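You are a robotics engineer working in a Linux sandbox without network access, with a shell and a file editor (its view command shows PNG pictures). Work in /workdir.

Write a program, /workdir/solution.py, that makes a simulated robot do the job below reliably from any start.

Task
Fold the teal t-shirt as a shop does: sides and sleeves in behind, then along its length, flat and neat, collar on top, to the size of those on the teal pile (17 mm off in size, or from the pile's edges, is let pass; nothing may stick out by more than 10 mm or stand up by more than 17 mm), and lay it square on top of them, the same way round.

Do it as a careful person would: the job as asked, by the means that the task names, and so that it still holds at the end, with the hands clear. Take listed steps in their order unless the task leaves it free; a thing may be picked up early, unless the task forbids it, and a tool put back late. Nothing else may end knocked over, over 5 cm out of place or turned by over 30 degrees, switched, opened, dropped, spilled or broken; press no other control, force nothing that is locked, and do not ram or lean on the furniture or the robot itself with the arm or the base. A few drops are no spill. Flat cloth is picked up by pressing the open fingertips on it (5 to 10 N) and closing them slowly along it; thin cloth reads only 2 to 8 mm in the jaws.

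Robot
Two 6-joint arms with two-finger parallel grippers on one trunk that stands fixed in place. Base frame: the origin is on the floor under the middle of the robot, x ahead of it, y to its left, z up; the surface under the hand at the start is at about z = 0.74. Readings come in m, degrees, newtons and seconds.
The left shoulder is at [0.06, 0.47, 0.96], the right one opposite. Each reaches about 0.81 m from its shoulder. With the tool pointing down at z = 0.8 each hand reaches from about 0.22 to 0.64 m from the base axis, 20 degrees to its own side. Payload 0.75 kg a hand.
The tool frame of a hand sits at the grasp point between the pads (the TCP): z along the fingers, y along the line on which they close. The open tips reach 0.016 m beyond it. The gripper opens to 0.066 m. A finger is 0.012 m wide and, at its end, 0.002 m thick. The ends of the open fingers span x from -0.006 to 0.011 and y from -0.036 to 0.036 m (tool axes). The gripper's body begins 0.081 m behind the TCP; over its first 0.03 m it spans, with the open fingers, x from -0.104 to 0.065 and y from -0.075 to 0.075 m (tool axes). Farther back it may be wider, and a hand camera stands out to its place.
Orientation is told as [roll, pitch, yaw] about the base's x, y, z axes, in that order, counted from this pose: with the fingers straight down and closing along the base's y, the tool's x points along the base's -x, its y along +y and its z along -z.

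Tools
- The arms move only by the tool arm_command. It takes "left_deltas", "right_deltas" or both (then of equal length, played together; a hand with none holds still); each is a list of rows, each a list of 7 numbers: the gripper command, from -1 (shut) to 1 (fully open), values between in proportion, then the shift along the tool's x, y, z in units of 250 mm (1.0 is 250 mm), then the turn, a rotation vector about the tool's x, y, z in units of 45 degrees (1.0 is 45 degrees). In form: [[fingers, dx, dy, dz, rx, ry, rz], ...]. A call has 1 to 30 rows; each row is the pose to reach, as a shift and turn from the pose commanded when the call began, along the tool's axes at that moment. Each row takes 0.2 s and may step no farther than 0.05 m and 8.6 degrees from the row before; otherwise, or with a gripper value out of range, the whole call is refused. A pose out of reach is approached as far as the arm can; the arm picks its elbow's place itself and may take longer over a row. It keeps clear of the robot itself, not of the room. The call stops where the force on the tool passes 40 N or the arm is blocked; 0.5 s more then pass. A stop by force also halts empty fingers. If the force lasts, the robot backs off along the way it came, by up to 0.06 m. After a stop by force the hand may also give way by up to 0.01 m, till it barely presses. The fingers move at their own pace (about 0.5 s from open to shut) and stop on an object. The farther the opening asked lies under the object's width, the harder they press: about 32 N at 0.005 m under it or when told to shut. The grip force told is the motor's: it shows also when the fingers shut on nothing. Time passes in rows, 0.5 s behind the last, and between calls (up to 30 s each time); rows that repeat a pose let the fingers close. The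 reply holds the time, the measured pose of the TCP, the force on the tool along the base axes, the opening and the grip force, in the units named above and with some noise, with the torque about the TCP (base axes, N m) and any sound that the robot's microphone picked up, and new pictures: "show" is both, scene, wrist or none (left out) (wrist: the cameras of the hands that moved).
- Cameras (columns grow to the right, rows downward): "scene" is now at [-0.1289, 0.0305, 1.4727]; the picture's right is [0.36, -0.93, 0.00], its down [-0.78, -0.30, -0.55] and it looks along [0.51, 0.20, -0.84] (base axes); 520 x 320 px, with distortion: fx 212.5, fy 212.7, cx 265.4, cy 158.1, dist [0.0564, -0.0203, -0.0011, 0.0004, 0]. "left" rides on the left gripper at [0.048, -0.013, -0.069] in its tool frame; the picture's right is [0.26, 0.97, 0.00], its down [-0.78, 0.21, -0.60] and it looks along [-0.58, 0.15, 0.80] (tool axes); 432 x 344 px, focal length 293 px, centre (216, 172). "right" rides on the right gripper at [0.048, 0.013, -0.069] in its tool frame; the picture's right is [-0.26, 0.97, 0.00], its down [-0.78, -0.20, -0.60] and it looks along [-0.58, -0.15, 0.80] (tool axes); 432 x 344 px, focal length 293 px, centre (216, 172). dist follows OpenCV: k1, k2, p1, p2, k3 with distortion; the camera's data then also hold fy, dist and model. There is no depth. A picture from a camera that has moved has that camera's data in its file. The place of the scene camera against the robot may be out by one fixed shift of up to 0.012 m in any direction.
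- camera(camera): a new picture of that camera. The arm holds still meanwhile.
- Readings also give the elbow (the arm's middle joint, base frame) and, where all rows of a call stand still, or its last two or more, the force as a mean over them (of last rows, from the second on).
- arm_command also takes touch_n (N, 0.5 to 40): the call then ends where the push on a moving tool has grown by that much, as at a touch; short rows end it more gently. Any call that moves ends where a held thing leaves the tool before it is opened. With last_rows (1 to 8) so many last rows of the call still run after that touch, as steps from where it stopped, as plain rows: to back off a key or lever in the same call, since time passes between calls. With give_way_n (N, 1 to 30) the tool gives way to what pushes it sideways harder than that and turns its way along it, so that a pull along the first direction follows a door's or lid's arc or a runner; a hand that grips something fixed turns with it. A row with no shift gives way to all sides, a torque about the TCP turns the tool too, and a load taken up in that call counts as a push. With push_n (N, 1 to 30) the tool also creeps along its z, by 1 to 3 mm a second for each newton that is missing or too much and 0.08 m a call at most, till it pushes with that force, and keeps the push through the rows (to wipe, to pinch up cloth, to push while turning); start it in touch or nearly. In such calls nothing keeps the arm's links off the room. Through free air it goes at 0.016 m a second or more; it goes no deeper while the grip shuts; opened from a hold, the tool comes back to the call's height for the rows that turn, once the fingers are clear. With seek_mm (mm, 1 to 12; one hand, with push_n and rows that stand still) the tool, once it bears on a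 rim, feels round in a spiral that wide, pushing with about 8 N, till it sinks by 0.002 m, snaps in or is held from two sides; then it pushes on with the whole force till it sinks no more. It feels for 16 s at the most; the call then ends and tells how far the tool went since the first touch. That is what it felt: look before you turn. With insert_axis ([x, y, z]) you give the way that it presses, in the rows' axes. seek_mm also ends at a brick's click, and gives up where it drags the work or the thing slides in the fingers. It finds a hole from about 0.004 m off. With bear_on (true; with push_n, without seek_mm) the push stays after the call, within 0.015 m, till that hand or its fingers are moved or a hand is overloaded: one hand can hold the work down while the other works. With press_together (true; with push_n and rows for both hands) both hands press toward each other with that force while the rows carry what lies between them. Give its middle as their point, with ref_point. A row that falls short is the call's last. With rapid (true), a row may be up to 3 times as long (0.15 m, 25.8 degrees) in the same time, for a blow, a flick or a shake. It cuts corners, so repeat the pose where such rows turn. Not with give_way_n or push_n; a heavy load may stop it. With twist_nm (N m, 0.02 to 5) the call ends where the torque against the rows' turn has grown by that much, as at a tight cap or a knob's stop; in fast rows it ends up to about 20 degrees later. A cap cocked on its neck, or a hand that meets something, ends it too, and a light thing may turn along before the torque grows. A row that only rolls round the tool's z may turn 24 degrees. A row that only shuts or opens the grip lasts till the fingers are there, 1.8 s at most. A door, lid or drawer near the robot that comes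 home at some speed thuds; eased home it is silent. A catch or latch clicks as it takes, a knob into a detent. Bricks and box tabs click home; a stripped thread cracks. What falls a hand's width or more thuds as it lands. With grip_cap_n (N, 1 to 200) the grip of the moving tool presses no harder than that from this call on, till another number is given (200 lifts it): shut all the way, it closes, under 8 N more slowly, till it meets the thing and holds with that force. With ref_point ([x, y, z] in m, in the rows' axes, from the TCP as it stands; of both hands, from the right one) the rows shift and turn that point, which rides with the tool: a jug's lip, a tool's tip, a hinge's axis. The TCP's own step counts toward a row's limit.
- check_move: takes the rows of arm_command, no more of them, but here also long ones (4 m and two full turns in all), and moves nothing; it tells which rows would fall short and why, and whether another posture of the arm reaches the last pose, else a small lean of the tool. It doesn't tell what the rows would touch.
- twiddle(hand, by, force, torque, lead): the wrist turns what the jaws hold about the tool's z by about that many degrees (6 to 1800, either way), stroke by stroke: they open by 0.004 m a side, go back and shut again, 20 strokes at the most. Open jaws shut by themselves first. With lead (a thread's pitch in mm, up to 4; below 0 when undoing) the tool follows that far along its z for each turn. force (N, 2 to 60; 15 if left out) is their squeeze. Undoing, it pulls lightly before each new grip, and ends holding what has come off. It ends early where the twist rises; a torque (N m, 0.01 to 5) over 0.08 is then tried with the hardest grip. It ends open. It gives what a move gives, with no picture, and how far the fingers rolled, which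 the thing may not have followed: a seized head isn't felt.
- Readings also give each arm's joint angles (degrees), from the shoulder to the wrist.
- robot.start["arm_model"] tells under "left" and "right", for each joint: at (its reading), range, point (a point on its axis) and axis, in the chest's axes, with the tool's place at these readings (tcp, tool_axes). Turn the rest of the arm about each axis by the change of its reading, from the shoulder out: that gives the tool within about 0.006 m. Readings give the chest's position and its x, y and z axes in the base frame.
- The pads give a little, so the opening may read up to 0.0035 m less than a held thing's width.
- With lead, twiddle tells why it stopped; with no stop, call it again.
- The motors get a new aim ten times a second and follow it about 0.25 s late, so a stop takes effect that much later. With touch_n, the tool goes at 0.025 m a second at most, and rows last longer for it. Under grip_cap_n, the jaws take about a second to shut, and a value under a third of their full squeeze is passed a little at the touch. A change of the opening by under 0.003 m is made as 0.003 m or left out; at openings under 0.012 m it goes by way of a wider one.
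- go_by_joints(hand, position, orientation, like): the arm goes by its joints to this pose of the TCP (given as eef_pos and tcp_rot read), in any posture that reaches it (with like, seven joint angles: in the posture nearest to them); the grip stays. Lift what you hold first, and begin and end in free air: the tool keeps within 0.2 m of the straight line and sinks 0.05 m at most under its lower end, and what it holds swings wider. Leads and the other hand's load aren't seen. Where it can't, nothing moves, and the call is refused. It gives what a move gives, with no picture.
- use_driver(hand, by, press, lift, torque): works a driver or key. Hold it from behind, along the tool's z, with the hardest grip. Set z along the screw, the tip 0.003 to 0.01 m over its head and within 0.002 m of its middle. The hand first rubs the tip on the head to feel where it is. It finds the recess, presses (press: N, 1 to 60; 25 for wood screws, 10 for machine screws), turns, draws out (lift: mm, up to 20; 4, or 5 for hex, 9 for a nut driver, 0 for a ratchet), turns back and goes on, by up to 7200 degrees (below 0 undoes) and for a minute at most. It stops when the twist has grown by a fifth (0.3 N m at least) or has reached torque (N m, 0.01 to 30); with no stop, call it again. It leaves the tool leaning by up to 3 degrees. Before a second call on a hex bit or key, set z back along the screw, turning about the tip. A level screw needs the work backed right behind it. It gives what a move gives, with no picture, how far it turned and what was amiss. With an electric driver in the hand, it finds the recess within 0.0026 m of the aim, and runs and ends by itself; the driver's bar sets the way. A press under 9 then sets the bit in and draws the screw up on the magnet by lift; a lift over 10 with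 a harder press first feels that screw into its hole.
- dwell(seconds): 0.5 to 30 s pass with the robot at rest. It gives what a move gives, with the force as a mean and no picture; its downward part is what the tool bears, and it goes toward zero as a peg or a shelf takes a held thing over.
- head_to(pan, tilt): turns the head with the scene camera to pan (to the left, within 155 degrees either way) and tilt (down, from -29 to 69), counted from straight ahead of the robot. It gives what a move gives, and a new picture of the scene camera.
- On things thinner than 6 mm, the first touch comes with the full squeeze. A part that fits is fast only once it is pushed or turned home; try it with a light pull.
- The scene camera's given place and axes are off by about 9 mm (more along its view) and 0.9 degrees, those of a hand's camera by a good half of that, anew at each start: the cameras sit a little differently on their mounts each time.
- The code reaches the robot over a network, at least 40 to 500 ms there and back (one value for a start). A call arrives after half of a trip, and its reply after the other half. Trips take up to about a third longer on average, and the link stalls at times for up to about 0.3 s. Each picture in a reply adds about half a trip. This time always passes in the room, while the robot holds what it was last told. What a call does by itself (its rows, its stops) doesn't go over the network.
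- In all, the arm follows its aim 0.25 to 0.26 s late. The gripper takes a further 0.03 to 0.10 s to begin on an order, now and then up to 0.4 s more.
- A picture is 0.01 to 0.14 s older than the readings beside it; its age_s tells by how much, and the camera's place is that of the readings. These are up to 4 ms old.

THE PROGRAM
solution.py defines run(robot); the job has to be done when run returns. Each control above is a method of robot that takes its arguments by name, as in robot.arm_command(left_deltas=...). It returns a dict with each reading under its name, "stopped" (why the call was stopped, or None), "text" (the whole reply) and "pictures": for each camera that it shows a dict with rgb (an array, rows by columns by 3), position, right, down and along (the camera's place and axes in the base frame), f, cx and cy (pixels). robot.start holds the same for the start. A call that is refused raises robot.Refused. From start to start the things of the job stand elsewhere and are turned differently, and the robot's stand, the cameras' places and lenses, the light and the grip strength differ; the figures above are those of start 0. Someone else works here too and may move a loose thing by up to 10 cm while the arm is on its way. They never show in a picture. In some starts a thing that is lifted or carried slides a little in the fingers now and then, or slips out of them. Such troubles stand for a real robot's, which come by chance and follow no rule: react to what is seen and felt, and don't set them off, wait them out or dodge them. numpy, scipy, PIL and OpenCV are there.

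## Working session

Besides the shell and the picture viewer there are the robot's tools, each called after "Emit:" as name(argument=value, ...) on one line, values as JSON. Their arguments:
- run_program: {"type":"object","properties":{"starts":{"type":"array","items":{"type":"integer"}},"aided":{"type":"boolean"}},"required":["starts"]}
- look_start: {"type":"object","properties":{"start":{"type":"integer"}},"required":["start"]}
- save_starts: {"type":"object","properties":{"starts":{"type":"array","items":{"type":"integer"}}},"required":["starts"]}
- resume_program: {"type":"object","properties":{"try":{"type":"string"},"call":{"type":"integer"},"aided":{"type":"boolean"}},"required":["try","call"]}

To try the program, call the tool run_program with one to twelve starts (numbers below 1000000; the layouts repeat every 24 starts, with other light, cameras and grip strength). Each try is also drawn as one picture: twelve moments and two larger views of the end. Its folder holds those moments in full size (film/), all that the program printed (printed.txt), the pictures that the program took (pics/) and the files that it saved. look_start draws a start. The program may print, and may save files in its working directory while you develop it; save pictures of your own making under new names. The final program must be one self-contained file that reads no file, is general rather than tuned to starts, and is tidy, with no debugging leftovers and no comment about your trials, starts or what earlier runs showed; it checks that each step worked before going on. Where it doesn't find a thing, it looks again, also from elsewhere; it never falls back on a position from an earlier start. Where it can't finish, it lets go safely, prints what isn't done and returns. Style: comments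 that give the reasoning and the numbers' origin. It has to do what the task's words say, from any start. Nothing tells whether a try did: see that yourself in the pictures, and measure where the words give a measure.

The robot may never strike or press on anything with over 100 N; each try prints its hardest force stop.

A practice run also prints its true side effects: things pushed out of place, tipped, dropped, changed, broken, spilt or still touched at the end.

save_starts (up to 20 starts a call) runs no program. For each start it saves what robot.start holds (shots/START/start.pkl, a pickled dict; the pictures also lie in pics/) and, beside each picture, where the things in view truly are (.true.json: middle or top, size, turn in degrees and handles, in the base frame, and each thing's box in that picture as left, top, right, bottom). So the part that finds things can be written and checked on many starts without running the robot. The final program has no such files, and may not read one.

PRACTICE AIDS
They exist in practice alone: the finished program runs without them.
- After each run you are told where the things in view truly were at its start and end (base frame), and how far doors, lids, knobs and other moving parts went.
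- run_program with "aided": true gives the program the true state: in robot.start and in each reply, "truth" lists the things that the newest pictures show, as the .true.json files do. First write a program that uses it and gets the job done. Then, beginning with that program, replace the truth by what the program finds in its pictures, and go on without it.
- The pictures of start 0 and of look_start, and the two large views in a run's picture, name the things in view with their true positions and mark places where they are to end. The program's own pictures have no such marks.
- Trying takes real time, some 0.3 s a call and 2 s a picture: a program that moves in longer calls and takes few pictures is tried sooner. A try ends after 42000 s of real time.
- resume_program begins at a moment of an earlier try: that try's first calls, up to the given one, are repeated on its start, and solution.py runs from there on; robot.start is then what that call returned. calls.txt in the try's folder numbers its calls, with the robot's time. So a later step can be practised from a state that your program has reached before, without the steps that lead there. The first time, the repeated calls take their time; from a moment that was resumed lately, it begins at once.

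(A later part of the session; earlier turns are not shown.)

```bash
cd /workdir; wc -l src/*.py; cat src/c_job.py
```

```text
  220 src/a_base.py
  174 src/b_vision.py
  983 src/c_job.py
  122 src/z_dev.py
 1499 total

# ---------------------------------------------------------------- places and sizes

# The goods' sizes: a shirt of the pile, the pile of three, and the loose shirt when it lies flat.
PILE_WIDTH, PILE_LENGTH, PILE_HEIGHT = 0.189, 0.229, 0.062
HALF_BODY, SHIRT_LENGTH = 0.1625, 0.44
# The folds, each at the cuffs and at the hem. They are round, and relax by some 20 mm in all when the
# shirt is turned over. The strip tapers, so that its hem half will lie hidden under its collar half.
NEAR_FOLD = 0.09, 0.082         # from the shirt's middle
STRIP = 0.157, 0.14             # from the near fold to the far one
HEM_SHORT = 0.016               # the hem ends this far short of the collar's tips
# Where the hands let go, from the pile's near end (along, across, turn): the crease reaches 49 mm
# behind the fingertips, and the shirt, which is thicker at one side, settles a little to the right.
LAY = 0.049, 0.003, -2
NEAREST = 0.222                 # low, upright fingers meet the robot's body at x = 0.21
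CLEAR = 0.045                   # twice what the fingertips may lie from where they are read and seen
HEAD = -15, 47                  # pan and tilt that take in all that the arms reach
TABLE_GRID = grid_round((0.56, -0.2), (0.36, 0.65), 0.002)
# The right hand's camera in its tool frame, from the robot's description.
RIGHT_CAMERA = np.array([0.048, 0.013, -0.069])
RIGHT_CAMERA_AXES = np.array([[-0.26, 0.97, 0.0], [-0.78, -0.2, -0.6], [-0.58, -0.15, 0.8]])

# A corner to pinch: where the scene camera sees it, the direction in which it is the outermost bit,
# the way from it to the middle of the grip, the direction of the outer finger, how the hand stands,
# its opening, the height of the outline, the most that the jaws may read, and the corner's shape.
Corner = namedtuple('Corner', 'place outward inset outer yaw pitch roll opening height thickest shape',
                    defaults=[0.0, 0.0, 0.04, 0.004, 0.02, 'pointed'])


def outermost(outline, shape='rolled', **ways):
    """For each hand, the bit of a heap that lies farthest out in its direction, as a corner to pinch.

    The bite is shallow, since other layers of a heap begin some 40 mm inside its outermost one.
    """
    corners = {}
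    for hand, way in ways.items():
        place = farthest(outline, direction(way))
        inward = unit(outline.mean(0) - place)
        # Each hand's body stands out 80 mm ahead of its pitched fingers.
        if any(np.linalg.norm(place - other.place) < 0.16 for other in corners.values()):
            raise Trouble('the hands have no room side by side')
        corners[hand] = Corner(place, direction(way), 0.014 * inward, -inward, bearing(hand, place),
                               pitch=14, opening=0.046, shape=shape)
    return corners


class Frame(namedtuple('Frame', 'origin along')):
    """A level frame; `across` points to the left of `along`."""

    @property
    def across(self):
        return left_of(self.along)

    def at(self, along, across):
        return self.origin + along * self.along + across * self.across

    def of(self, points):
        return (np.asarray(points)[..., :2] - self.origin) @ np.column_stack([self.along, self.across])

    def turn_to(self, other):
        return wrap(heading(other.along) - heading(self.along))

    def way_to(self, other):
        """What `moved` takes to arrive at the other frame."""
        return (*self.of(other.origin), self.turn_to(other))

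    def near(self, other, distance, degrees):
        return np.linalg.norm(self.origin - other.origin) < distance and abs(self.turn_to(other)) < degrees

    def moved(self, along, across=0.0, turn=0.0):
        return Frame(self.at(along, across), direction(heading(self.along) + turn))

    def toward(self, other, share):
        return Frame(self.origin + (other.origin - self.origin) * share,
                     direction(heading(self.along) + self.turn_to(other) * share))

    def rim(self, outline, side, places):
        """How far the outline reaches to the left (side 1) or right (side -1) at these places along the frame."""
        along, across = self.of(outline).T
        return np.array([np.max(side * across[np.abs(along - place) < 0.005], initial=0.0) for place in places])


# Where the hands let go of the shirt that they have spread: aslant, so that the right cuff ends within
# reach of the left hand and the hem within that of the right one.
SPREAD = Frame(np.array([0.359, 0.079]), direction(-15))
# Where the shirt is drawn to for its folds: from the collar, toward the hem.
CROSSWISE = Frame(np.array([0.388, 0.36]), direction(-92))
# Side by side where both hands reach them: the folded shirt before it is turned over, and the pile.
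STAGE = Frame(np.array([0.36, 0.1]), direction(-15))
BENCH = Frame(np.array([0.375, -0.19]), direction(0))


# ---------------------------------------------------------------- the pile

def print_frame(hills, roughly=None):
    """The frame of a folded shirt, toward its collar, by its print; that direction may be roughly known.

    On the pile's shirts the hills lie 50 mm behind the middle and 4 mm to its left. They taper toward
    the collar, and their long axis is 1.9 degrees off the shirt's width.
    """
    middle = hills.mean(0)
    up = np.linalg.svd(hills - middle, full_matrices=False)[2][1]
    sense = np.sum(((hills - middle) @ up) ** 3) if roughly is None else up @ roughly
    return Frame(middle, direction(heading(np.sign(sense) * up) + 1.9)).moved(0.05, -0.004)


def folded_shirts(view, grid, height, roughly=None):
    """The frame and the outline of each shirt in view that lies folded with its print on top."""
    # The print may cut an outline into pieces.
    pieces = [piece for piece in view.patches(grid, height) if area(piece) > 0.0005]
    outlines = [np.concatenate([other for other in pieces if np.linalg.norm(other.mean(0) - piece.mean(0)) < 0.17])
                for piece in pieces]
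    return [(print_frame(hills, roughly), outline) for outline in outlines if area(outline) > 0.015
            for hills in white_hills(view, outline, height)]


def pile_corners(pile, margin=0.0):
    return np.array([pile.at(end * (PILE_LENGTH / 2 + margin), side * (PILE_WIDTH / 2 + margin))
                     for end in (-1, 1) for side in (-1, 1)])


class Stroke(namedtuple('Stroke', 'pile side length bend')):
    """A push of the pile with the right hand's two open fingertips.

    It goes toward side (degrees from the pile's collar) and turns the pile by bend (degrees a metre).
    """

    def frame(self, gone):
        """The pile's middle and the direction of the push, when the stroke has gone this far."""
        turn = self.bend * gone
        return self.pile.moved(0, 0, self.side + turn / 2).moved(gone, 0, turn / 2)

    def end(self):
        return self.frame(self.length).moved(0, 0, -self.side)

    def pusher(self, gone, clear=0.0):
        """To bend the pile's way, the push has to pass its middle by the curvature times its half depth squared.

        The fingers widen upward; pitched, only their tips touch. From behind the wrist has less room for that.
        """
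        frame = self.frame(gone)
        depth, pitch = (PILE_WIDTH / 2, 26) if self.side else (PILE_LENGTH / 2, 18)
        place = frame.at(-depth - clear, -depth ** 2 * math.radians(self.bend))
        return Pose(over(place, 0.011), pitched(heading(frame.along), pitch))

    def possible(self, margin):
        """Within reach, over the table (its near edge lies at x < 0.225) and clear of the robot.

        The wrist meets the robot's body at x = 0.21; that body ends at y = -0.7.
        """
        for gone, clear in (0, CLEAR), (0, 0), (self.length, 0):
            tip, axes, _ = self.pusher(gone, clear)
            span, _, bend, turn = posture('right', tip, axes)
            if min(0.625 + clear - span, tip[0] - 0.245, max(tip[0] - WRIST * axes[0, 2] - 0.21, -0.7 - tip[1]),
                   0.002 * (126 - bend), 0.002 * (172 - abs(turn))) < margin:
                return False
        return True


def way_home(pile, home, most=4, margin=0.0, bound=np.inf):
    """The best of the ways of up to so many strokes that bring the pile home: its cost and its strokes.

    The cost is the miss in metres, with 30 degrees as 4 cm, and 7 mm or more for each stroke; ways
    that cost more than bound are of no interest. The pile stays on the fingers round a bend of 400
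    degrees a metre. It ends some 15 mm from where a stroke should take it, so later ones need that room.
    """
    distance = np.linalg.norm(pile.origin - home.origin)
    best = math.hypot(distance, pile.turn_to(home) * 0.04 / 30), []
    if not most or max(0.007 * math.ceil(distance / 0.24), distance - 0.24 * most) > min(bound, best[0]):
        return best
    for side in -90, 0, 90:
        ahead = pile.moved(0, 0, side).of(home.origin)[0]
        lengths = {min(distance, longest) for longest in (0.24, 0.14, 0.07)[:most] if ahead > 0.02}
        if not margin and abs(ahead) < 0.07:
            lengths |= {0.05, 0.1}      # to turn the pile, the first stroke may also take it beyond home
        for length in sorted(lengths, reverse=True):
            for turn in 0, -13, 13, -26, 26, -39, 39:
                stroke = Stroke(pile, side, length, turn / length)
                price = 0.007 + 0.004 * (stroke.bend / 400) ** 2
                if abs(stroke.bend) < 400 and stroke.possible(margin):
                    cost, rest = way_home(stroke.end(), home, most - 1, 0.015, min(bound, best[0]) - price)
                    if cost + price < best[0]:
                        best = cost + price, [stroke, *rest]
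    return best


# ---------------------------------------------------------------- the job

class Job:
    def __init__(self, robot):
        self.robot = robot
        self.arms = Arms(robot)
        self.correction = {camera: np.zeros(6) for camera in ('scene', *HANDS)}
        self.pile = self.home = None
        self.laid = None        # once the shirt lies on the pile: the way from the frame of its print to the pile's
        self.way = []           # the stations through which the cloth was carried since it was pinched

    # ---- looking

    def view(self, camera):
        return View(self.arms.reading['pictures'][camera], self.correction[camera])

    def look_down(self, frame, height):
        """The right hand's view from straight above; from 0.4 m, a folded shirt fits between the open fingers."""
        aimed = np.column_stack([np.append(frame.along, 0), np.append(-frame.across, 0), -UP])
        axes = aimed @ Rotation.from_matrix(RIGHT_CAMERA_AXES).as_matrix()
        station = {'right': Pose(over(frame.origin, height + 0.4) - axes @ (RIGHT_CAMERA - TIP * UP), axes, OPEN)}
        self.arms.move(station, station)
        self.arms.move(self.against_trail(station), show='wrist')
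        return self.view('right')

    def stand_back(self, *before, hands=HANDS):
        """Takes the hands up and aside, where they hide neither the shirt nor the pile."""
        aside = {h: Pose(np.array([0.3, 0.45 * SIDE[h], 1.12]), pitched(-20 * SIDE[h], 25), OPEN) for h in hands}
        if self.arms.move(*before, aside, show='scene'):
            return
        for hand in hands:
            self.arms.free(hand, aside[hand])
        self.arms.move(aside, show='scene')

    def turn_head(self, pan=0, tilt=0):
        self.arms.reading = self.robot.head_to(pan=HEAD[0] + pan, tilt=HEAD[1] + tilt)
        return self.view('scene')

    def seek(self, what, find):
        """What find makes of the newest scene picture; failing that, of new ones from here and from other sides."""
        found = find(self.view('scene'))
        for pan, tilt in (0, 0), (-25, 0), (25, 5), (-45, -10), (0, 15):
            if found is not None:
                break
            found = find(self.turn_head(pan, tilt))
            self.turn_head()
        if found is None:
            raise Trouble(what + ' is not in view')
        return found

    def shirt(self, height=0.005):
        """The outline of the loose shirt: the largest teal patch beside the pile."""
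        pile = np.array([over(corner, z) for corner in pile_corners(self.pile, 0.02) for z in (0, PILE_HEIGHT)])
        return self.seek('the shirt', lambda view: next(
            (patch for patch in view.patches(TABLE_GRID, height, pile) if area(patch) > 0.008), None))

    def calibrate(self):
        """Finds how the cameras sit, by showing them the shut fingertips at places all over the table."""
        self.stand_back()
        empty = self.turn_head()
        tips, pixels, close_ups = [], [], {hand: [] for hand in HANDS}
        for places in (((0.27, 0.22), (0.27, -0.15)), ((0.42, 0.2), (0.45, -0.2)), ((0.58, 0.15), (0.6, -0.2)),
                       ((0.55, 0.03), (0.66, -0.42)), ((0.27, 0.05), (0.6, -0.6))):
            station = {h: reaching(h, over(place, 0.12), pitched(-70 * SIDE[h], 30), gap=0.0)
                       for h, place in zip(HANDS, places)}
            self.arms.move(station, station, show='both')
            for hand in HANDS:
                close_ups[hand].append(self.arms.reading['pictures'][hand])
                pixel = fingertip_pixel(self.view('scene'), empty, self.arms.pose(hand))
                if pixel is not None:
                    tips.append(visible_tip(self.arms.pose(hand)))
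                    pixels.append(pixel)
        if tips:
            self.correction['scene'] = scene_correction(empty.picture, np.array(tips), np.array(pixels))
        for hand in HANDS:
            self.correction[hand] = wrist_correction(close_ups[hand], self.arms.pose(hand))
        self.stand_back()

    def folded(self, height, near=None):
        """The frame of the folded shirt nearest to a frame, or else of the one that is best centred on its print."""
        def find(view):
            found = folded_shirts(view, TABLE_GRID, height, near and near.along)
            misses = [np.linalg.norm(frame.origin - (near.origin if near else outline.mean(0)))
                      for frame, outline in found]
            return found[np.argmin(misses)][0] if found and min(misses) < (0.3 if near else 0.05) else None
        return self.seek('a folded shirt with its print on top', find)

    def find_pile(self, near=None):
        """The print lies 3 mm under the pile's highest point, and 26 mm over it on the freshly folded shirt."""
        if self.laid is None:
            self.pile = self.folded(PILE_HEIGHT - 0.003, near)
        else:
            self.pile = self.folded(PILE_HEIGHT + 0.026, near).moved(*self.laid)

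    def track_pile(self):
        """Looks for the pile anew; where someone else has put it meanwhile is its new place."""
        before = self.pile
        self.find_pile(before)
        if not self.pile.near(before, 0.015, 8):
            self.home = Frame(self.home.origin + self.pile.origin - before.origin,
< truncated lines 293-722 >
...oss)

    def fold_length(self):
        """Lays the hem half over the sleeves, so that they stay in when the shirt is turned over."""
        if self.strip_astray():
            self.smooth(self.strip(), SHIRT_LENGTH, CROSSWISE.moved(0, 0, 3))
        outline, strip = self.shirt(), self.strip()

        def near_edge(outline):
            """The frame of the strip's near edge at the sleeves, and the frame of its middle there."""
            middle = strip.moved(strip.of(outline)[:, 0].min() + 0.1)
            point, normal = edge(outline, -strip.across, middle.origin, 0.06)
            return Frame(point, left_of(normal)), middle
        # The hanging hem half will hide the far edge, so the near one has to tell where the middle is.
        edge_to_middle = Frame.way_to(*near_edge(outline))
        # The left hand reaches only the near corner, and only aslant; pitched, the hands also clear each other.
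        corners = {}
        for hand, pitch in zip(HANDS, (29, -10)):
            aside, yaw = -SIDE[hand] * strip.across, heading(strip.along) + 90 - 35 * SIDE[hand]
            outward = unit(strip.along + aside)
            corners[hand] = Corner(farthest(outline, outward), outward, -0.01 * (strip.along + aside),
                                   direction(yaw - 90), yaw, pitch, roll=7)
        places = self.pinch(corners, via=[{h: Pose(over(c.place + [0, 0.1 * SIDE[h]], 0.16), pitched(c.yaw, c.pitch))
                                           for h, c in corners.items()}])
        left, right = (strip.of(self.arms.tip(hand)) for hand in HANDS)
        start, (askew, half) = (left + right) / 2, (right - left) / 2
        # The hem reaches beyond the grips by their distance from it and by the 19 mm that the pinch gathered.
        end = HEM_SHORT + np.mean([strip.of(place)[0] for place in places.values()]) - start[0] + 0.019

        def hem(frame, along, height, slope, leans):
            """The grip that is nearer the hem's edge leads in the cloth's own direction, or the strip hangs askew."""
            ahead, up = askew * direction(slope)
            return {h: reaching(h, over(frame.at(along - SIDE[h] * ahead, -SIDE[h] * (half + 0.003)),
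                                        height - SIDE[h] * up),
                                leaned(pitched(corners[h].yaw, corners[h].pitch), -SIDE[h] * frame.along, lean))
                    for h, lean in zip(HANDS, leans)}
        # The hands share too little room for the whole fold, so they first draw the strip on, to y = -0.195.
        grip = strip.moved(*start)
        self.carry(hem(grip, 0.02, 0.1, 50, (8, 0)), step=0.035)
        self.carry(self.against_trail(hem(grip, grip.origin[1] + 0.195, 0.225, 75, (18, 0))), step=0.035, show='both')
        outline = self.shirt()
        collar = near_edge(outline)[0].moved(*edge_to_middle)
        # The hands stay as far off the strip's middle as they gripped it; the hem falls 3 mm outward.
        collar = collar.moved(collar.of(outline)[:, 0].min(), 0.8 * start[1] - 0.003)
        self.carry(hem(collar, end + 0.17, 0.22, 90, (12, 0)), hem(collar, end + 0.05, 0.095, 120, (4, 16)),
                   step=0.04, show='both')
        self.carry(self.against_trail(hem(collar, end, 0.032, 170, (0, 26))), step=0.03, show='both')
        self.let_go(left=-0.03 * collar.along, right=-0.03 * collar.along)

    # ---- onto the pile

    def stage(self):
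        """Turns the folded shirt's collar end toward the robot; it lags the fingers by a twelfth of the turn."""
        shirt = self.packet(direction(-90))[0]
        for _ in range(3):
            lag = shirt.turn_to(STAGE) / 12
            self.slide(shirt, STAGE.moved(0, 0, lag), 0.03, 4, skew=min(40, 6 * lag))
            shirt = self.packet(STAGE.along)[0]
            if shirt.near(STAGE, 0.03, 10):
                return
        raise Trouble('the folded shirt does not slide')

    def true_up(self):
        """Pushes the pile's top shirt back where it has slipped off those below it to the left."""
        pieces = self.view('scene').patches(grid_round(self.pile.origin, 0.25, 0.002), 2 / 3 * PILE_HEIGHT)
        slip = np.median(self.pile.rim(np.vstack([self.pile.origin, *pieces]), -1, (-0.05, 0, 0.05))) - PILE_WIDTH / 2
        # A neat pile reads up to 15 mm; the shirts' round edges make a slip look 15 mm less than it is.
        stroke = Stroke(self.pile, -90, slip + 0.025, 0)
        if slip > 0.022 and stroke.possible(0):
            self.push_pile(stroke)

    def fetch_pile(self):
        """Slides the pile onto the bench: one hand brings it within reach of both, and both turn it."""
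        self.track_pile()
        for _ in range(14):
            way = BENCH.origin - self.pile.origin
            if way[1] > 0.03:
                # Short legs: even if the top shirt came along alone, its middle would stay over the others.
                leg = unit(way) * min(np.linalg.norm(way) + 0.01, 0.08)
                self.drag_pile(Frame(self.pile.origin + leg, self.pile.along))
            else:
                # The soft arms take up about 7 degrees of a turn.
                goal = BENCH.moved(0, 0, np.clip(2 * self.pile.turn_to(BENCH), -7, 7))
                self.slide(self.pile, goal, PILE_HEIGHT + 0.02, 6, part=0.006)
                self.find_pile(goal)
            self.true_up()
            if self.pile.near(BENCH, 0.025, 8):
                return
        if not self.pile.near(BENCH, 0.045, 15):
            raise Trouble('the pile does not slide')

    def turn_onto_pile(self):
        """Takes the folded shirt by both ends of its crease, lets it hang and lays it face up on the pile."""
        shirt, length = self.packet(STAGE.along)
        # The hands lean apart. The left one has to lean far to reach the pile, and does so from the first.
        pitch = {'left': -28, 'right': -12}

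        def holding(frame, along, half, height, lean=0):
            yaw = heading(frame.along)
            return {h: reaching(h, over(frame.at(along, half * SIDE[h]), height),
                                leaned(pitched(yaw + (90 - lean / 2) * SIDE[h], pitch[h]), -frame.along, lean))
                    for h in HANDS}
        # The bite is 40 mm deep: a side that is not caught inside the crease would swing open.
        self.pinch({h: Corner(shirt.at(length / 2 - 0.008, 0.09 * SIDE[h]), unit(SIDE[h] * shirt.across + shirt.along),
                              -0.015 * shirt.along - 0.023 * SIDE[h] * shirt.across, shirt.along,
                              heading(shirt.along) + 90 * SIDE[h], pitch[h], roll=3, opening=0.056, height=0.015,
                              shape='rounded') for h in HANDS},
                   hover=0.075, via=[holding(shirt, 0.1, 0.1, 0.2)])
        left, right = (self.arms.tip(hand)[:2] for hand in HANDS)
        start, half = Frame((left + right) / 2, -left_of(unit(left - right))), np.linalg.norm(left - right) / 2
        # How far the grips seem aside and askew on the shirt is partly the cameras' error: make up for 40 % of it.
        _, aside, askew = shirt.way_to(start)
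        goal = self.pile.moved(-PILE_LENGTH / 2, 0.4 * aside, -0.4 * askew).moved(*LAY)

        def at(along, height, lean):
            return holding(goal, along, half + 0.002, PILE_HEIGHT + height, lean)
        # Slowly, or the sides swing open.
        self.carry(holding(start, 0, half, 0.06), step=0.03, show='both')
        self.carry(holding(start, 0, half + 0.002, 0.3), step=0.04)
        self.carry(at(0.19, 0.235, 18), step=0.016, show='both')
        # The collar end touches down at the pile's far end, and the rest is lowered toward the robot.
        # A hand that sags by 1 mm more than the other would shift that end by 1.5 mm.
        for along, height in (0.193, 0.195), (0.168, 0.165), (0.13, 0.127), (0.083, 0.09), (0.037, 0.057), (0, 0.024):
            self.carry(self.against_trail(at(along, height, 15 + 15 * along)), step=0.02, show='both')
        self.let_go(left=-0.028 * goal.along, right=-0.028 * goal.along)

    def pat(self):
        """Presses the air out from under the shirt's thickest places: the shoulders, the sleeves and the crease."""
        def above(place, height):
            tip = over(self.pile.at(*place), PILE_HEIGHT + height)
            return {'right': reaching('right', tip, pitched(heading(self.pile.along)), gap=OPEN)}
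        rows = (0.095, 0.022), (0.06, -0.04), (0.02, 0.03), (-0.035, -0.04), (-0.092, 0.04)
        places = [(along, side * across) for along, across in rows for side in (1, -1)]
        self.arms.move(above(places[0], 0.1))
        for place in places:
            self.arms.move(*(above(place, height) for height in (0.06, 0.008, 0.008, 0.07)), step=0.035)
        self.stand_back(hands=('right',))

    def lay_on_pile(self):
        """Lays the shirt on, and checks it from above."""
        # From this far the hand's camera is off by centimetres, but by the same in both looks.
        pile, bare = self.from_above(PILE_HEIGHT)
        self.attempt(self.turn_onto_pile, 2)
        self.laid = 0, 0, 0
        self.pat()
        self.laid = self.folded(PILE_HEIGHT + 0.026, self.pile).way_to(self.pile)
        shirt, outline = self.from_above(PILE_HEIGHT + 0.013)
        # Shirt and pile are of one colour: what shows beyond the bare pile is the shirt.
        beyond = np.vstack([shirt.origin, outline[depths(bare, outline) < 0]])
        places, size = pile.of(beyond), np.array([PILE_LENGTH, PILE_WIDTH])
        # The task lets 17 mm pass, and the camera measures to about 3 mm.
        if np.max(np.abs(places) - size / 2) > 0.014:
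            raise Trouble('the shirt does not lie square on the pile')
        if np.max(np.ptp(places, axis=0) - size) > 0.014:
            raise Trouble('the folded shirt is larger than those of the pile')
        if np.abs(shirt.of(beyond)[:, 1]).max() > PILE_WIDTH / 2 + 0.014:
            raise Trouble('a side of the shirt sticks out')

    def return_pile(self):
        """Pushes the pile back by its lowest shirt: pressing on top would slide the folded shirt off.

        It may end 5 cm and 30 degrees from its place; the aim is half of that.
        """
        for _ in range(9):
            strokes = [] if self.pile.near(self.home, 0.025, 15) else way_home(self.pile, self.home)[1]
            if not strokes:
                break
            self.push_pile(strokes[0])
        if not self.pile.near(self.home, 0.04, 25):
            raise Trouble('the pile is not back in its place')

    # ---- after a step that did not work

    def draw_out(self):
        """Lets the shirt hang from the left hand, shakes it and draws it onto the table, lowest bit first."""
        def at(x, y, height, lean):
            return {'left': reaching('left', over((x, y), height), pitched(-45), lean)}
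        self.carry(raised({'left': self.arms.aim['left']}, 0.3), at(0.46, 0.08, 0.56, 55))
        self.carry(*[at(0.46, 0.08, 0.45, 55), at(0.46, 0.08, 0.58, 55)] * 2, step=0.149, turn=25, rapid=True)
        self.carry(at(0.53, -0.03, 0.52, 65), at(0.53, -0.03, 0.5, 65), at(0.41, 0.14, 0.26, 25),
                   at(0.28, 0.3, 0.025, 10))
        self.let_go()

    def take_off(self):
        """Lifts the shirt off the pile by its chest, and pushes the pile out of the way."""
        tip = over(self.pile.at(0.02, 0.04), PILE_HEIGHT + 0.03)
        station = {'left': Pose(tip, pressing('left', tip, bearing('left', tip), 14, AHEAD, 0), 0.04)}
        if not self.arms.move(raised(station, 0.08), station):
            raise Trouble('the pile cannot be reached')
        self.close_on(station, 6)
        self.carry(raised(station, 0.03))
        self.laid = None
        self.draw_out()
        self.find_pile(self.pile)
        self.push_pile(Stroke(self.pile, -90, 0.16, 0))

    def untangle(self):
        """Finds the cuffs of a shirt that lies anyhow, and spreads it by them.

        Hung by any place, its lowest bit is a cuff or a corner of the hem. Hung by that, the lowest is
        the one across from it. Spread by these two, the shirt lies as a triangle with the other cuff at
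        its apex, and is blunter at the sleeve's end than at the hem's.
        """
        def take(**ways):
            self.pinch(outermost(self.shirt(0.008), **ways), hover=0.06)
        for way in 130, -50:
            take(left=way)
            self.draw_out()
        take(left=130, right=-50)
        self.spread(0.25)
        along, across = SPREAD.of(self.shirt()).T
        left_end, right_end = (np.ptp(along[out > out.max() - 0.06]) for out in (across, -across))
        ahead = heading(SPREAD.along)
        if left_end > right_end:
            take(left=ahead + 90, right=ahead + 10)
        else:
            take(left=ahead - 10, right=ahead - 90)
        if not self.spread():
            # A hand had a shoulder; now the cuffs lie outermost.
            take(left=ahead + 90, right=ahead - 90)
            self.spread()
        self.open_hem()

    def start_over(self):
        """Gets the shirt back to lying spread, wherever and however it is now."""
        self.put_down()
        if self.laid is not None:
            self.take_off()
        self.make_room()
        self.attempt(self.untangle, 4)

    def give_up(self):
        """Lets go of the shirt and leaves the pile in its place."""
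        self.put_down()
        if self.home is not None:
            self.track_pile()
            self.return_pile()


def run(robot):
    job = Job(robot)
    folding = [('folding the first side in', job.fold_first_side),
               ('folding the second side in', lambda: job.attempt(job.fold_far_side, 2)),
               ('folding the shirt along its length', lambda: job.attempt(job.fold_length, 2)),
               ('turning the folded shirt', job.stage),
               ('fetching the pile', job.fetch_pile),
               ('laying the shirt square on the pile', job.lay_on_pile),
               ('putting the pile back', job.return_pile)]
    steps = [('finding the pile', job.survey), ('spreading the shirt', job.open_heap), *folding]
    # An outline that has no shape to speak of ends in an error of numpy's or OpenCV's.
    mishaps = Trouble, robot.Refused, ValueError, cv2.error
    for rounds_left in reversed(range(4)):
        try:
            while steps:
                steps[0][1]()
                del steps[0]
            print('Done: the shirt lies folded on the pile.')
            return
        except mishaps as trouble:
            if not rounds_left or job.home is None or len(steps) == 1:
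                print(f'Stopped, since {trouble}. Not done: {", ".join(name for name, _ in steps[:-1] or steps)}.')
                break
            print(f'Starting over, since {trouble}.')
            steps = [('spreading the shirt anew', job.start_over), *folding]
    try:
        job.give_up()
    except mishaps as trouble:
        print(f'The pile may not be in its place, since {trouble}.')
```

```bash
cd /workdir; cat src/a_base.py
```

```text
"""Folds the teal t-shirt as a shop does and lays it square on the teal pile.

The heap is shaken out by its sleeves and laid crosswise on its face, collar to the left. Both sides are
folded onto its back, then the hem half over them. Lifted by its crease, the folded shirt turns over
onto the pile, collar on top. That takes both hands, and the left one does not reach the pile where it
stands, so the pile is slid to the middle of the table for it and pushed back afterward.

Lengths are in metres and angles in degrees, in the base frame; heights count from the table.
"""
import math
import re
from collections import namedtuple

import cv2
import numpy as np
from scipy.optimize import least_squares
from scipy.spatial.transform import Rotation
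from scipy.stats import siegelslopes

HANDS = ('left', 'right')
SIDE = {'left': 1, 'right': -1}
SHOULDER = {hand: np.array([0.06, 0.47 * SIDE[hand], 0.96]) for hand in HANDS}
TABLE = 0.74
TIP = 0.016          # the fingertips reach this far beyond the TCP
WRIST = 0.2 + TIP    # from the wrist to the fingertips
OPEN = 0.066
AHEAD = np.array([1.0, 0.0])
UP = np.array([0.0, 0.0, 1.0])

# Where a hand is to be: its fingertips, its tool axes and its opening (None keeps it).
Pose = namedtuple('Pose', 'tip axes gap', defaults=[None])


class Trouble(Exception):
    """A step did not work."""


# ---------------------------------------------------------------- geometry

def unit(v):
    return v / np.linalg.norm(v)


def heading(v):
    return math.degrees(math.atan2(v[1], v[0]))


def direction(degrees):
    return np.array([math.cos(math.radians(degrees)), math.sin(math.radians(degrees))])


def left_of(v):
    return np.array([-v[1], v[0]])


def wrap(degrees):
    return (degrees + 180) % 360 - 180


def over(xy, height):
    """The point at this height over the table."""
    return np.array([xy[0], xy[1], TABLE + height])


def tool_axes(roll_pitch_yaw):
    return Rotation.from_euler('xyz', roll_pitch_yaw, degrees=True).as_matrix() @ np.diag([-1.0, 1.0, -1.0])


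def leaned(axes, toward, degrees):
    """The same tool with its wrist leaning toward a level direction."""
    return Rotation.from_rotvec(np.append(left_of(toward), 0) * math.radians(degrees)).as_matrix() @ axes


def pitched(yaw, degrees=0.0):
    """Fingers pointing down and this far ahead; the two fingertips stay level."""
    return leaned(tool_axes([0, 0, yaw]), -direction(yaw), degrees)


def bearing(hand, point):
    return heading(np.asarray(point)[:2] - SHOULDER[hand][:2])


def posture(hand, tip, axes):
    """The span from shoulder to wrist (m), the shoulder's dip, the wrist's bend and the last joint's twist.

    From the arm model: the upper arm is 0.306 m long and cranked by 11.3 degrees, and the forearm is 0.3 m long.
    """
    wrist = tip - WRIST * axes[:, 2] - SHOULDER[hand]
    span = np.linalg.norm(wrist)
    dip = math.acos(wrist[2] / span) - math.acos(min(1.0, (0.3058 ** 2 + span ** 2 - 0.3 ** 2) / (2 * 0.3058 * span)))
    forearm = unit(wrist - 0.3058 * np.append(math.sin(dip) * unit(wrist[:2]), math.cos(dip)))
    hinge = np.cross(forearm, axes[:, 2])
    return (span, math.degrees(dip) - 11.3, math.degrees(math.acos(np.clip(forearm @ axes[:, 2], -1, 1))),
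            math.degrees(math.atan2(hinge @ axes[:, 0], hinge @ axes[:, 1])))


def twist(hand, pose):
    return posture(hand, pose.tip, pose.axes)[3]


def slack(hand, tip, axes):
    """How far a pose is inside the arm's reach (m; a degree at a joint counts as a millimetre).

    The shoulder dips by 70 degrees and the wrist bends by 126; 3 degrees of each are kept in hand.
    """
    span, dip, bend, _ = posture(hand, tip, axes)
    return min(0.6 - span, 0.001 * (67 - dip), 0.001 * (123 - bend))


def reaching(hand, tip, axes, least=0.0, gap=None):
    """The pose with the least lean toward the hand's shoulder that is within reach."""
    tip = np.asarray(tip, float)
    back = -direction(bearing(hand, tip))
    # Of the poses that reach, max takes the first.
    return max((Pose(tip, leaned(axes, back, lean), gap) for lean in np.arange(least, 80, 2.0)),
               key=lambda pose: min(slack(hand, tip, pose.axes), 0.004))


def raised(station, rise):
    """The poses of a station, {hand: Pose}, this much higher."""
    return {hand: reaching(hand, pose.tip + rise * UP, pose.axes, gap=pose.gap) for hand, pose in station.items()}


def pressing(hand, tip, yaw, pitch, toward, roll):
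    """Tool axes, rolled toward a direction, that reach by pitching more, which keeps the fingertips level."""
    sign = 1 if abs(wrap(bearing(hand, tip) - yaw)) <= 90 else -1
    # Pressing aims some 15 mm beyond the table; of the pitches that reach there, max takes the first.
    return max((leaned(pitched(yaw, tried), toward, roll) for tried in np.arange(pitch, 52 * sign, 2.0 * sign)),
               key=lambda axes: min(slack(hand, tip + 0.015 * axes[:, 2], axes), 0.001))


# ---------------------------------------------------------------- motion

class Arms:
    """Moves the hands along lines between poses and keeps the newest readings."""

    def __init__(self, robot):
        self.robot = robot
        self.reading = robot.start
        self.aim = {hand: self.pose(hand)._replace(gap=OPEN) for hand in HANDS}

    def pose(self, hand):
        axes = tool_axes(self.reading[hand + '_tcp_rot'])
        return Pose(np.array(self.reading[hand + '_eef_pos']) + TIP * axes[:, 2], axes)

    def tip(self, hand):
        return self.pose(hand).tip

    def gap(self, hand):
        return self.reading[hand + '_finger_gap']

    def holds(self, hand):
        """Shut on nothing the jaws read 0; a mere edge of cloth reads 0.5 mm, a big wad still under 20 mm."""
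        return 0.0002 < self.gap(hand) < 0.02

    def move(self, *stations, step=0.048, turn=8.4, **options):
        """Goes through the stations, each {hand: Pose}, by at most step (m) and turn (degrees) a row."""
        hands = list(stations[0])
        rows = {hand: [self.aim[hand]] for hand in hands}
        for station in stations:
            legs = {hand: self._leg(hand, rows[hand][-1], station[hand]) for hand in hands}
            count = max(1, *(math.ceil(max(length / step, angle / turn)) for length, angle, _ in legs.values()))
            for hand in hands:
                rows[hand] += [legs[hand][2](i / count) for i in range(1, count + 1)]
        show = options.pop('show', 'none')
        total = len(rows[hands[0]]) - 1
        # A call takes 30 rows; the fast turns of free moves are kept under half a turn a call.
        most = 30 if 'push_n' in options else 21
        for first in range(0, total, most):
            last = min(first + most, total)
            deltas = {hand + '_deltas': [self._row(rows[hand][first], pose) for pose in rows[hand][first + 1:last + 1]]
                      for hand in hands}
            self.reading = self.robot.arm_command(**deltas, **options, show=show if last == total else 'none')
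            shortfall = {hand: float(metres) for hand, metres in
                         re.findall(r'(left|right) hand out of reach.*?short by ([\d.]+) m', self.reading['text'])}
            # Falling short by no more than the arms sag anyway does no harm, but at the robot's body a call ends.
            cut_short = (self.reading['stopped'] or "robot's body" in self.reading['text']
                         or max(shortfall.values(), default=0) > 0.02)
            for hand in hands:
                self.aim[hand] = rows[hand][last]
                if cut_short or shortfall.get(hand, 0) > 0.008 or 'push_n' in options:
                    # Such a call ends elsewhere than its rows say, and the next one counts from there.
                    self.aim[hand] = self.pose(hand)._replace(gap=self.aim[hand].gap)
            if cut_short:
                return False
        return True

    def free(self, hand, pose):
        """Gets a hand that was stopped back to a pose in free air: up and open first, then by its joints."""
        stuck = self.pose(hand)
        self.move({hand: Pose(stuck.tip - 0.03 * stuck.axes[:, 2] + 0.08 * UP, stuck.axes, OPEN)})
        angles = Rotation.from_matrix(pose.axes @ np.diag([-1.0, 1.0, -1.0])).as_euler('xyz', degrees=True)
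        self.reading = self.robot.go_by_joints(hand=hand, position=(pose.tip - TIP * pose.axes[:, 2]).tolist(),
                                               orientation=angles.tolist(), like=[0, 0, 0, 90, 0, 60, 0])
        self.aim[hand] = pose
        if self.reading['stopped']:
            raise Trouble('a hand is stuck')

    @staticmethod
    def _leg(hand, start, end):
        """Length, turn and course of the straight way of the TCP between two poses."""
        begin = start.tip - TIP * start.axes[:, 2]
        shift = end.tip - TIP * end.axes[:, 2] - begin
        spin = Rotation.from_matrix(start.axes.T @ end.axes).as_rotvec()
        turn = twist(hand, start) - twist(hand, end) + bearing(hand, end.tip) - bearing(hand, start.tip)
        if np.sign(turn) * math.degrees((start.axes @ spin)[2]) < -120:
            spin *= 1 - 2 * math.pi / np.linalg.norm(spin)      # the short way round would pass the joint's end
        opening = 0.0 if end.gap is None else end.gap - start.gap

        def at(share):
            axes = start.axes @ Rotation.from_rotvec(spin * share).as_matrix()
            return Pose(begin + shift * share + TIP * axes[:, 2], axes, start.gap + opening * share)
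        return np.linalg.norm(shift), math.degrees(np.linalg.norm(spin)), at

    @staticmethod
    def _row(origin, pose):
        shift = origin.axes.T @ (pose.tip - origin.tip - TIP * (pose.axes - origin.axes)[:, 2])
        spin = Rotation.from_matrix(origin.axes.T @ pose.axes).as_rotvec(degrees=True)
        return [float(v) for v in (np.clip(2 * pose.gap / OPEN - 1, -1, 1), *(shift / 0.25), *(spin / 45))]
```

```bash
cd /workdir; cat src/b_vision.py
```

```text
# ---------------------------------------------------------------- pictures

class View:
    """A picture with its camera, corrected by a turn and a shift in the camera's own axes."""

    def __init__(self, picture, correction=np.zeros(6)):
        self.picture = picture
        self.rgb = np.asarray(picture['rgb'], np.float32)
        axes = np.column_stack([picture['right'], picture['down'], picture['along']])
        self.eye = np.array(picture['position']) + axes @ correction[3:]
        self.axes = axes @ Rotation.from_rotvec(correction[:3]).as_matrix()

    def pixels(self, points):
        p = self.picture
        local = (points - self.eye) @ self.axes
        depth = np.maximum(local[..., 2], 1e-3)
        x, y = np.clip(local[..., 0] / depth, -2, 2), np.clip(local[..., 1] / depth, -2, 2)
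        k1, k2, p1, p2, k3 = p.get('dist', (0, 0, 0, 0, 0))
        r2 = x * x + y * y
        radial = np.maximum(1 + r2 * (k1 + r2 * (k2 + r2 * k3)), 0.8)
        u = x * radial + 2 * p1 * x * y + p2 * (r2 + 2 * x * x)
        v = y * radial + 2 * p2 * x * y + p1 * (r2 + 2 * y * y)
        return np.stack([u * p['f'] + p['cx'], v * p.get('fy', p['f']) + p['cy']], -1)

    def colours(self, grid, height):
        """The picture laid out on a grid of (x, y) places at this height; black where it ends."""
        points = np.concatenate([grid, np.full(grid.shape[:2] + (1,), TABLE + height)], -1)
        at = self.pixels(points).astype(np.float32)
        return cv2.remap(self.rgb, at[..., 0], at[..., 1], cv2.INTER_LINEAR)

    def patches(self, grid, height, without=None):
        """The outlines of the teal patches on a grid, as (x, y) points, largest first.

        What the solid with the corners `without` covers in the picture is left out.
        """
        cell = grid[1, 0, 0] - grid[0, 0, 0]
        teal = tealness(self.colours(grid, height))
        if without is not None:
            rays = without - self.eye
            cover = self.eye[:2] + rays[:, :2] * ((TABLE + height - self.eye[2]) / rays[:, 2:])
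            cv2.fillConvexPoly(teal, cv2.convexHull(cells_of(cover, grid)), -1.0)
        sure = cv2.morphologyEx((teal > 0.07).astype(np.uint8), cv2.MORPH_OPEN, np.ones((3, 3)))
        # The edge lies half way from wood to cloth; the grey robot does too, so only next to sure cloth.
        mask = (cv2.dilate(sure, np.ones((5, 5))) > 0) & (teal > -0.03)
        contours, _ = cv2.findContours(mask.astype(np.uint8), cv2.RETR_EXTERNAL, cv2.CHAIN_APPROX_NONE)
        contours = sorted(contours, key=cv2.contourArea, reverse=True)
        return [grid[c[:, 0, 1], c[:, 0, 0]] for c in contours if cv2.contourArea(c) * cell ** 2 > 1e-4]


def grid_round(centre, reach, cell):
    """Places (x, y) in rows and columns, out to reach on each side of centre."""
    xs, ys = (np.arange(c - r, c + r, cell) for c, r in zip(centre, np.broadcast_to(reach, 2)))
    return np.stack(np.meshgrid(xs, ys, indexing='ij'), -1)


def cells_of(places, grid):
    """The column and the row of each place on a grid, as OpenCV takes them."""
    cells = np.round((places - grid[0, 0]) / (grid[1, 0, 0] - grid[0, 0, 0]))
    return np.ascontiguousarray(cells[:, ::-1], np.int32)


def tealness(rgb):
    """About +0.2 on the cloth, -0.25 on wood and 0 on the robot, in light and in shadow."""
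    return (np.minimum(rgb[..., 1], rgb[..., 2]) - rgb[..., 0]) / (rgb.sum(-1) + 10)


def area(outline):
    return cv2.contourArea(cv2.convexHull(outline.astype(np.float32)))


def depths(outline, points):
    """How deep each point lies inside the convex hull of an outline; below 0 outside it."""
    hull = cv2.convexHull(outline.astype(np.float32))
    return np.array([cv2.pointPolygonTest(hull, tuple(point), True) for point in points])


def farthest(points, way, band=0.002):
    """The middle of the points that lie farthest along a direction."""
    if not len(points):
        raise Trouble('a part of the shirt is not in view')
    along = points @ way
    return points[along >= along.max() - band].mean(0)


def edge(outline, outward, middle, reach):
    """A point on the outline's straight edge and its normal, from the stretch within reach of middle."""
    along = left_of(outward)
    places = (outline - middle) @ along
    rim = [farthest(outline[near], outward, 0.001) for near in
           (np.abs(places - place) < 0.003 for place in np.arange(-reach, reach, 0.005)) if near.any()]
    if len(rim) < 8:
        raise Trouble('an edge of the shirt is not in view')
    x, y = ((np.array(rim) - middle) @ np.column_stack([along, outward])).T
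    slope, offset = siegelslopes(y, x)          # by medians first, so a hand before the edge does no harm
    close = np.abs(y - offset - slope * x) <= max(0.005, np.median(np.abs(y - offset - slope * x)))
    slope, offset = np.polyfit(x[close], y[close], 1)
    return middle + offset * outward, unit(outward - slope * along)


def printed_area(view, outline, height):
    """How much of what lies well within an outline is not teal (m2)."""
    grid = grid_round((outline.min(0) + outline.max(0)) / 2, np.ptp(outline, axis=0) / 2 + 0.01, 0.002)
    inside = cv2.fillPoly(np.zeros(grid.shape[:2], np.uint8), [cells_of(outline, grid)], 1)
    well_inside = cv2.erode(inside, np.ones((15, 15))) > 0
    return np.sum(well_inside & (tealness(view.colours(grid, height)) < 0.04)) * 0.002 ** 2


def white_hills(view, outline, height):
    """The places (4 mm2 each) of each print of white hills, 55 cm2 in size, that lies within an outline."""
    grid = grid_round((outline.min(0) + outline.max(0)) / 2, np.ptp(outline, axis=0) / 2 + 0.05, 0.002)
    inside = cv2.fillConvexPoly(np.zeros(grid.shape[:2], np.uint8), cv2.convexHull(cells_of(outline, grid)), 1)
    rgb = view.colours(grid, height)
    # In blue light the white is twice as bright as the cloth, the wood and the print's yellow.
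    cloth, white = np.percentile(rgb[inside > 0, 2], (50, 97))
    _, labels = cv2.connectedComponents((rgb[..., 2] > (cloth + white) / 2).astype(np.uint8))
    sizes = np.bincount(labels[inside > 0])
    found = [grid[(labels == label) & (tealness(rgb) < 0.09)] for label in np.flatnonzero(sizes > 600) if label]
    return [hills for hills in found if 800 < len(hills) < 2000]


def visible_tip(pose):
    """The last 5 mm of the fingers are too thin for the scene camera; their middle lies at tool x = 2.5 mm."""
    return pose.tip + pose.axes @ np.array([0.0025, 0.0, -0.005])


def fingertip_pixel(view, empty, pose):
    """Where the shut fingers end in a scene picture, or None; empty is that picture without the hands."""
    expected, behind = view.pixels(np.array([visible_tip(pose), pose.tip - 0.03 * pose.axes[:, 2]]))
    pointing = unit(expected - behind)
    offsets = np.stack(np.meshgrid(*[np.arange(-16, 16, 0.2)] * 2), -1)
    at = (expected + offsets).astype(np.float32)
    now, before = (cv2.remap(v.rgb, at[..., 0], at[..., 1], cv2.INTER_LINEAR) for v in (view, empty))
    if np.mean(tealness(before) < -0.05) < 0.9:
        return None
    ratio = now[..., 0] / (before[..., 0] + 1)
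    # Half way from the wood's brightness to the black fingers'.
    dark = ratio < (np.percentile(ratio, 75) + np.percentile(ratio, 3)) / 2
    count, labels, stats, _ = cv2.connectedComponentsWithStats(dark.astype(np.uint8))
    if count < 2 or np.percentile(ratio, 3) > 0.55:
        return None
    end = farthest(offsets[labels == 1 + np.argmax(stats[1:, cv2.CC_STAT_AREA])], pointing, 0.8)
    return expected + end if np.abs(end).max() < 13 else None


def scene_correction(picture, tips, pixels):
    """The camera's turn and shift that bring the fingertips to their pixels.

    The residuals are weighed by what is stated of them: the arms read to about a pixel, and the
    camera is off by about 0.9 degrees and, with its fixed shift, by about 12 mm.
    """
    spread = np.array([math.radians(0.7)] * 3 + [0.009] * 3)

    def residuals(scaled):
        return np.append(View(picture, scaled * spread).pixels(tips) - pixels, scaled)
    return least_squares(residuals, np.zeros(6), loss='soft_l1', f_scale=2.0).x * spread


def wrist_correction(pictures, pose):
    """The hand camera's shift across its view that puts the shut fingertips at their peak in its pictures."""
    # The fingers ride with the camera, so they alone are dark in every picture.
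    bright = cv2.GaussianBlur(np.max([np.asarray(p['rgb'], np.float32).max(-1) for p in pictures], 0), (0, 0), 1.0)
    view = View(pictures[-1])
    peak = pose.tip + 0.0085 * pose.axes[:, 0]      # the corner of the fingers' end that faces the camera
    expected = view.pixels(peak)
    u, v = np.round(expected).astype(int)
    window = bright[v - 60:v + 70, u - 70:u + 70].astype(np.uint8)
    dark = cv2.threshold(window, 0, 1, cv2.THRESH_BINARY_INV | cv2.THRESH_OTSU)[1]
    _, labels, stats, _ = cv2.connectedComponentsWithStats(dark)
    rows, columns = np.nonzero(labels == 1 + np.argmax(stats[1:, cv2.CC_STAT_AREA]))
    found = farthest(np.column_stack([columns + u - 70, rows + v - 60]), np.array([0, -1]), 2)
    depth = (peak - view.eye) @ view.axes[:, 2]
    return np.array([0, 0, 0, *((expected - found) * depth / view.picture['f']), 0])
```

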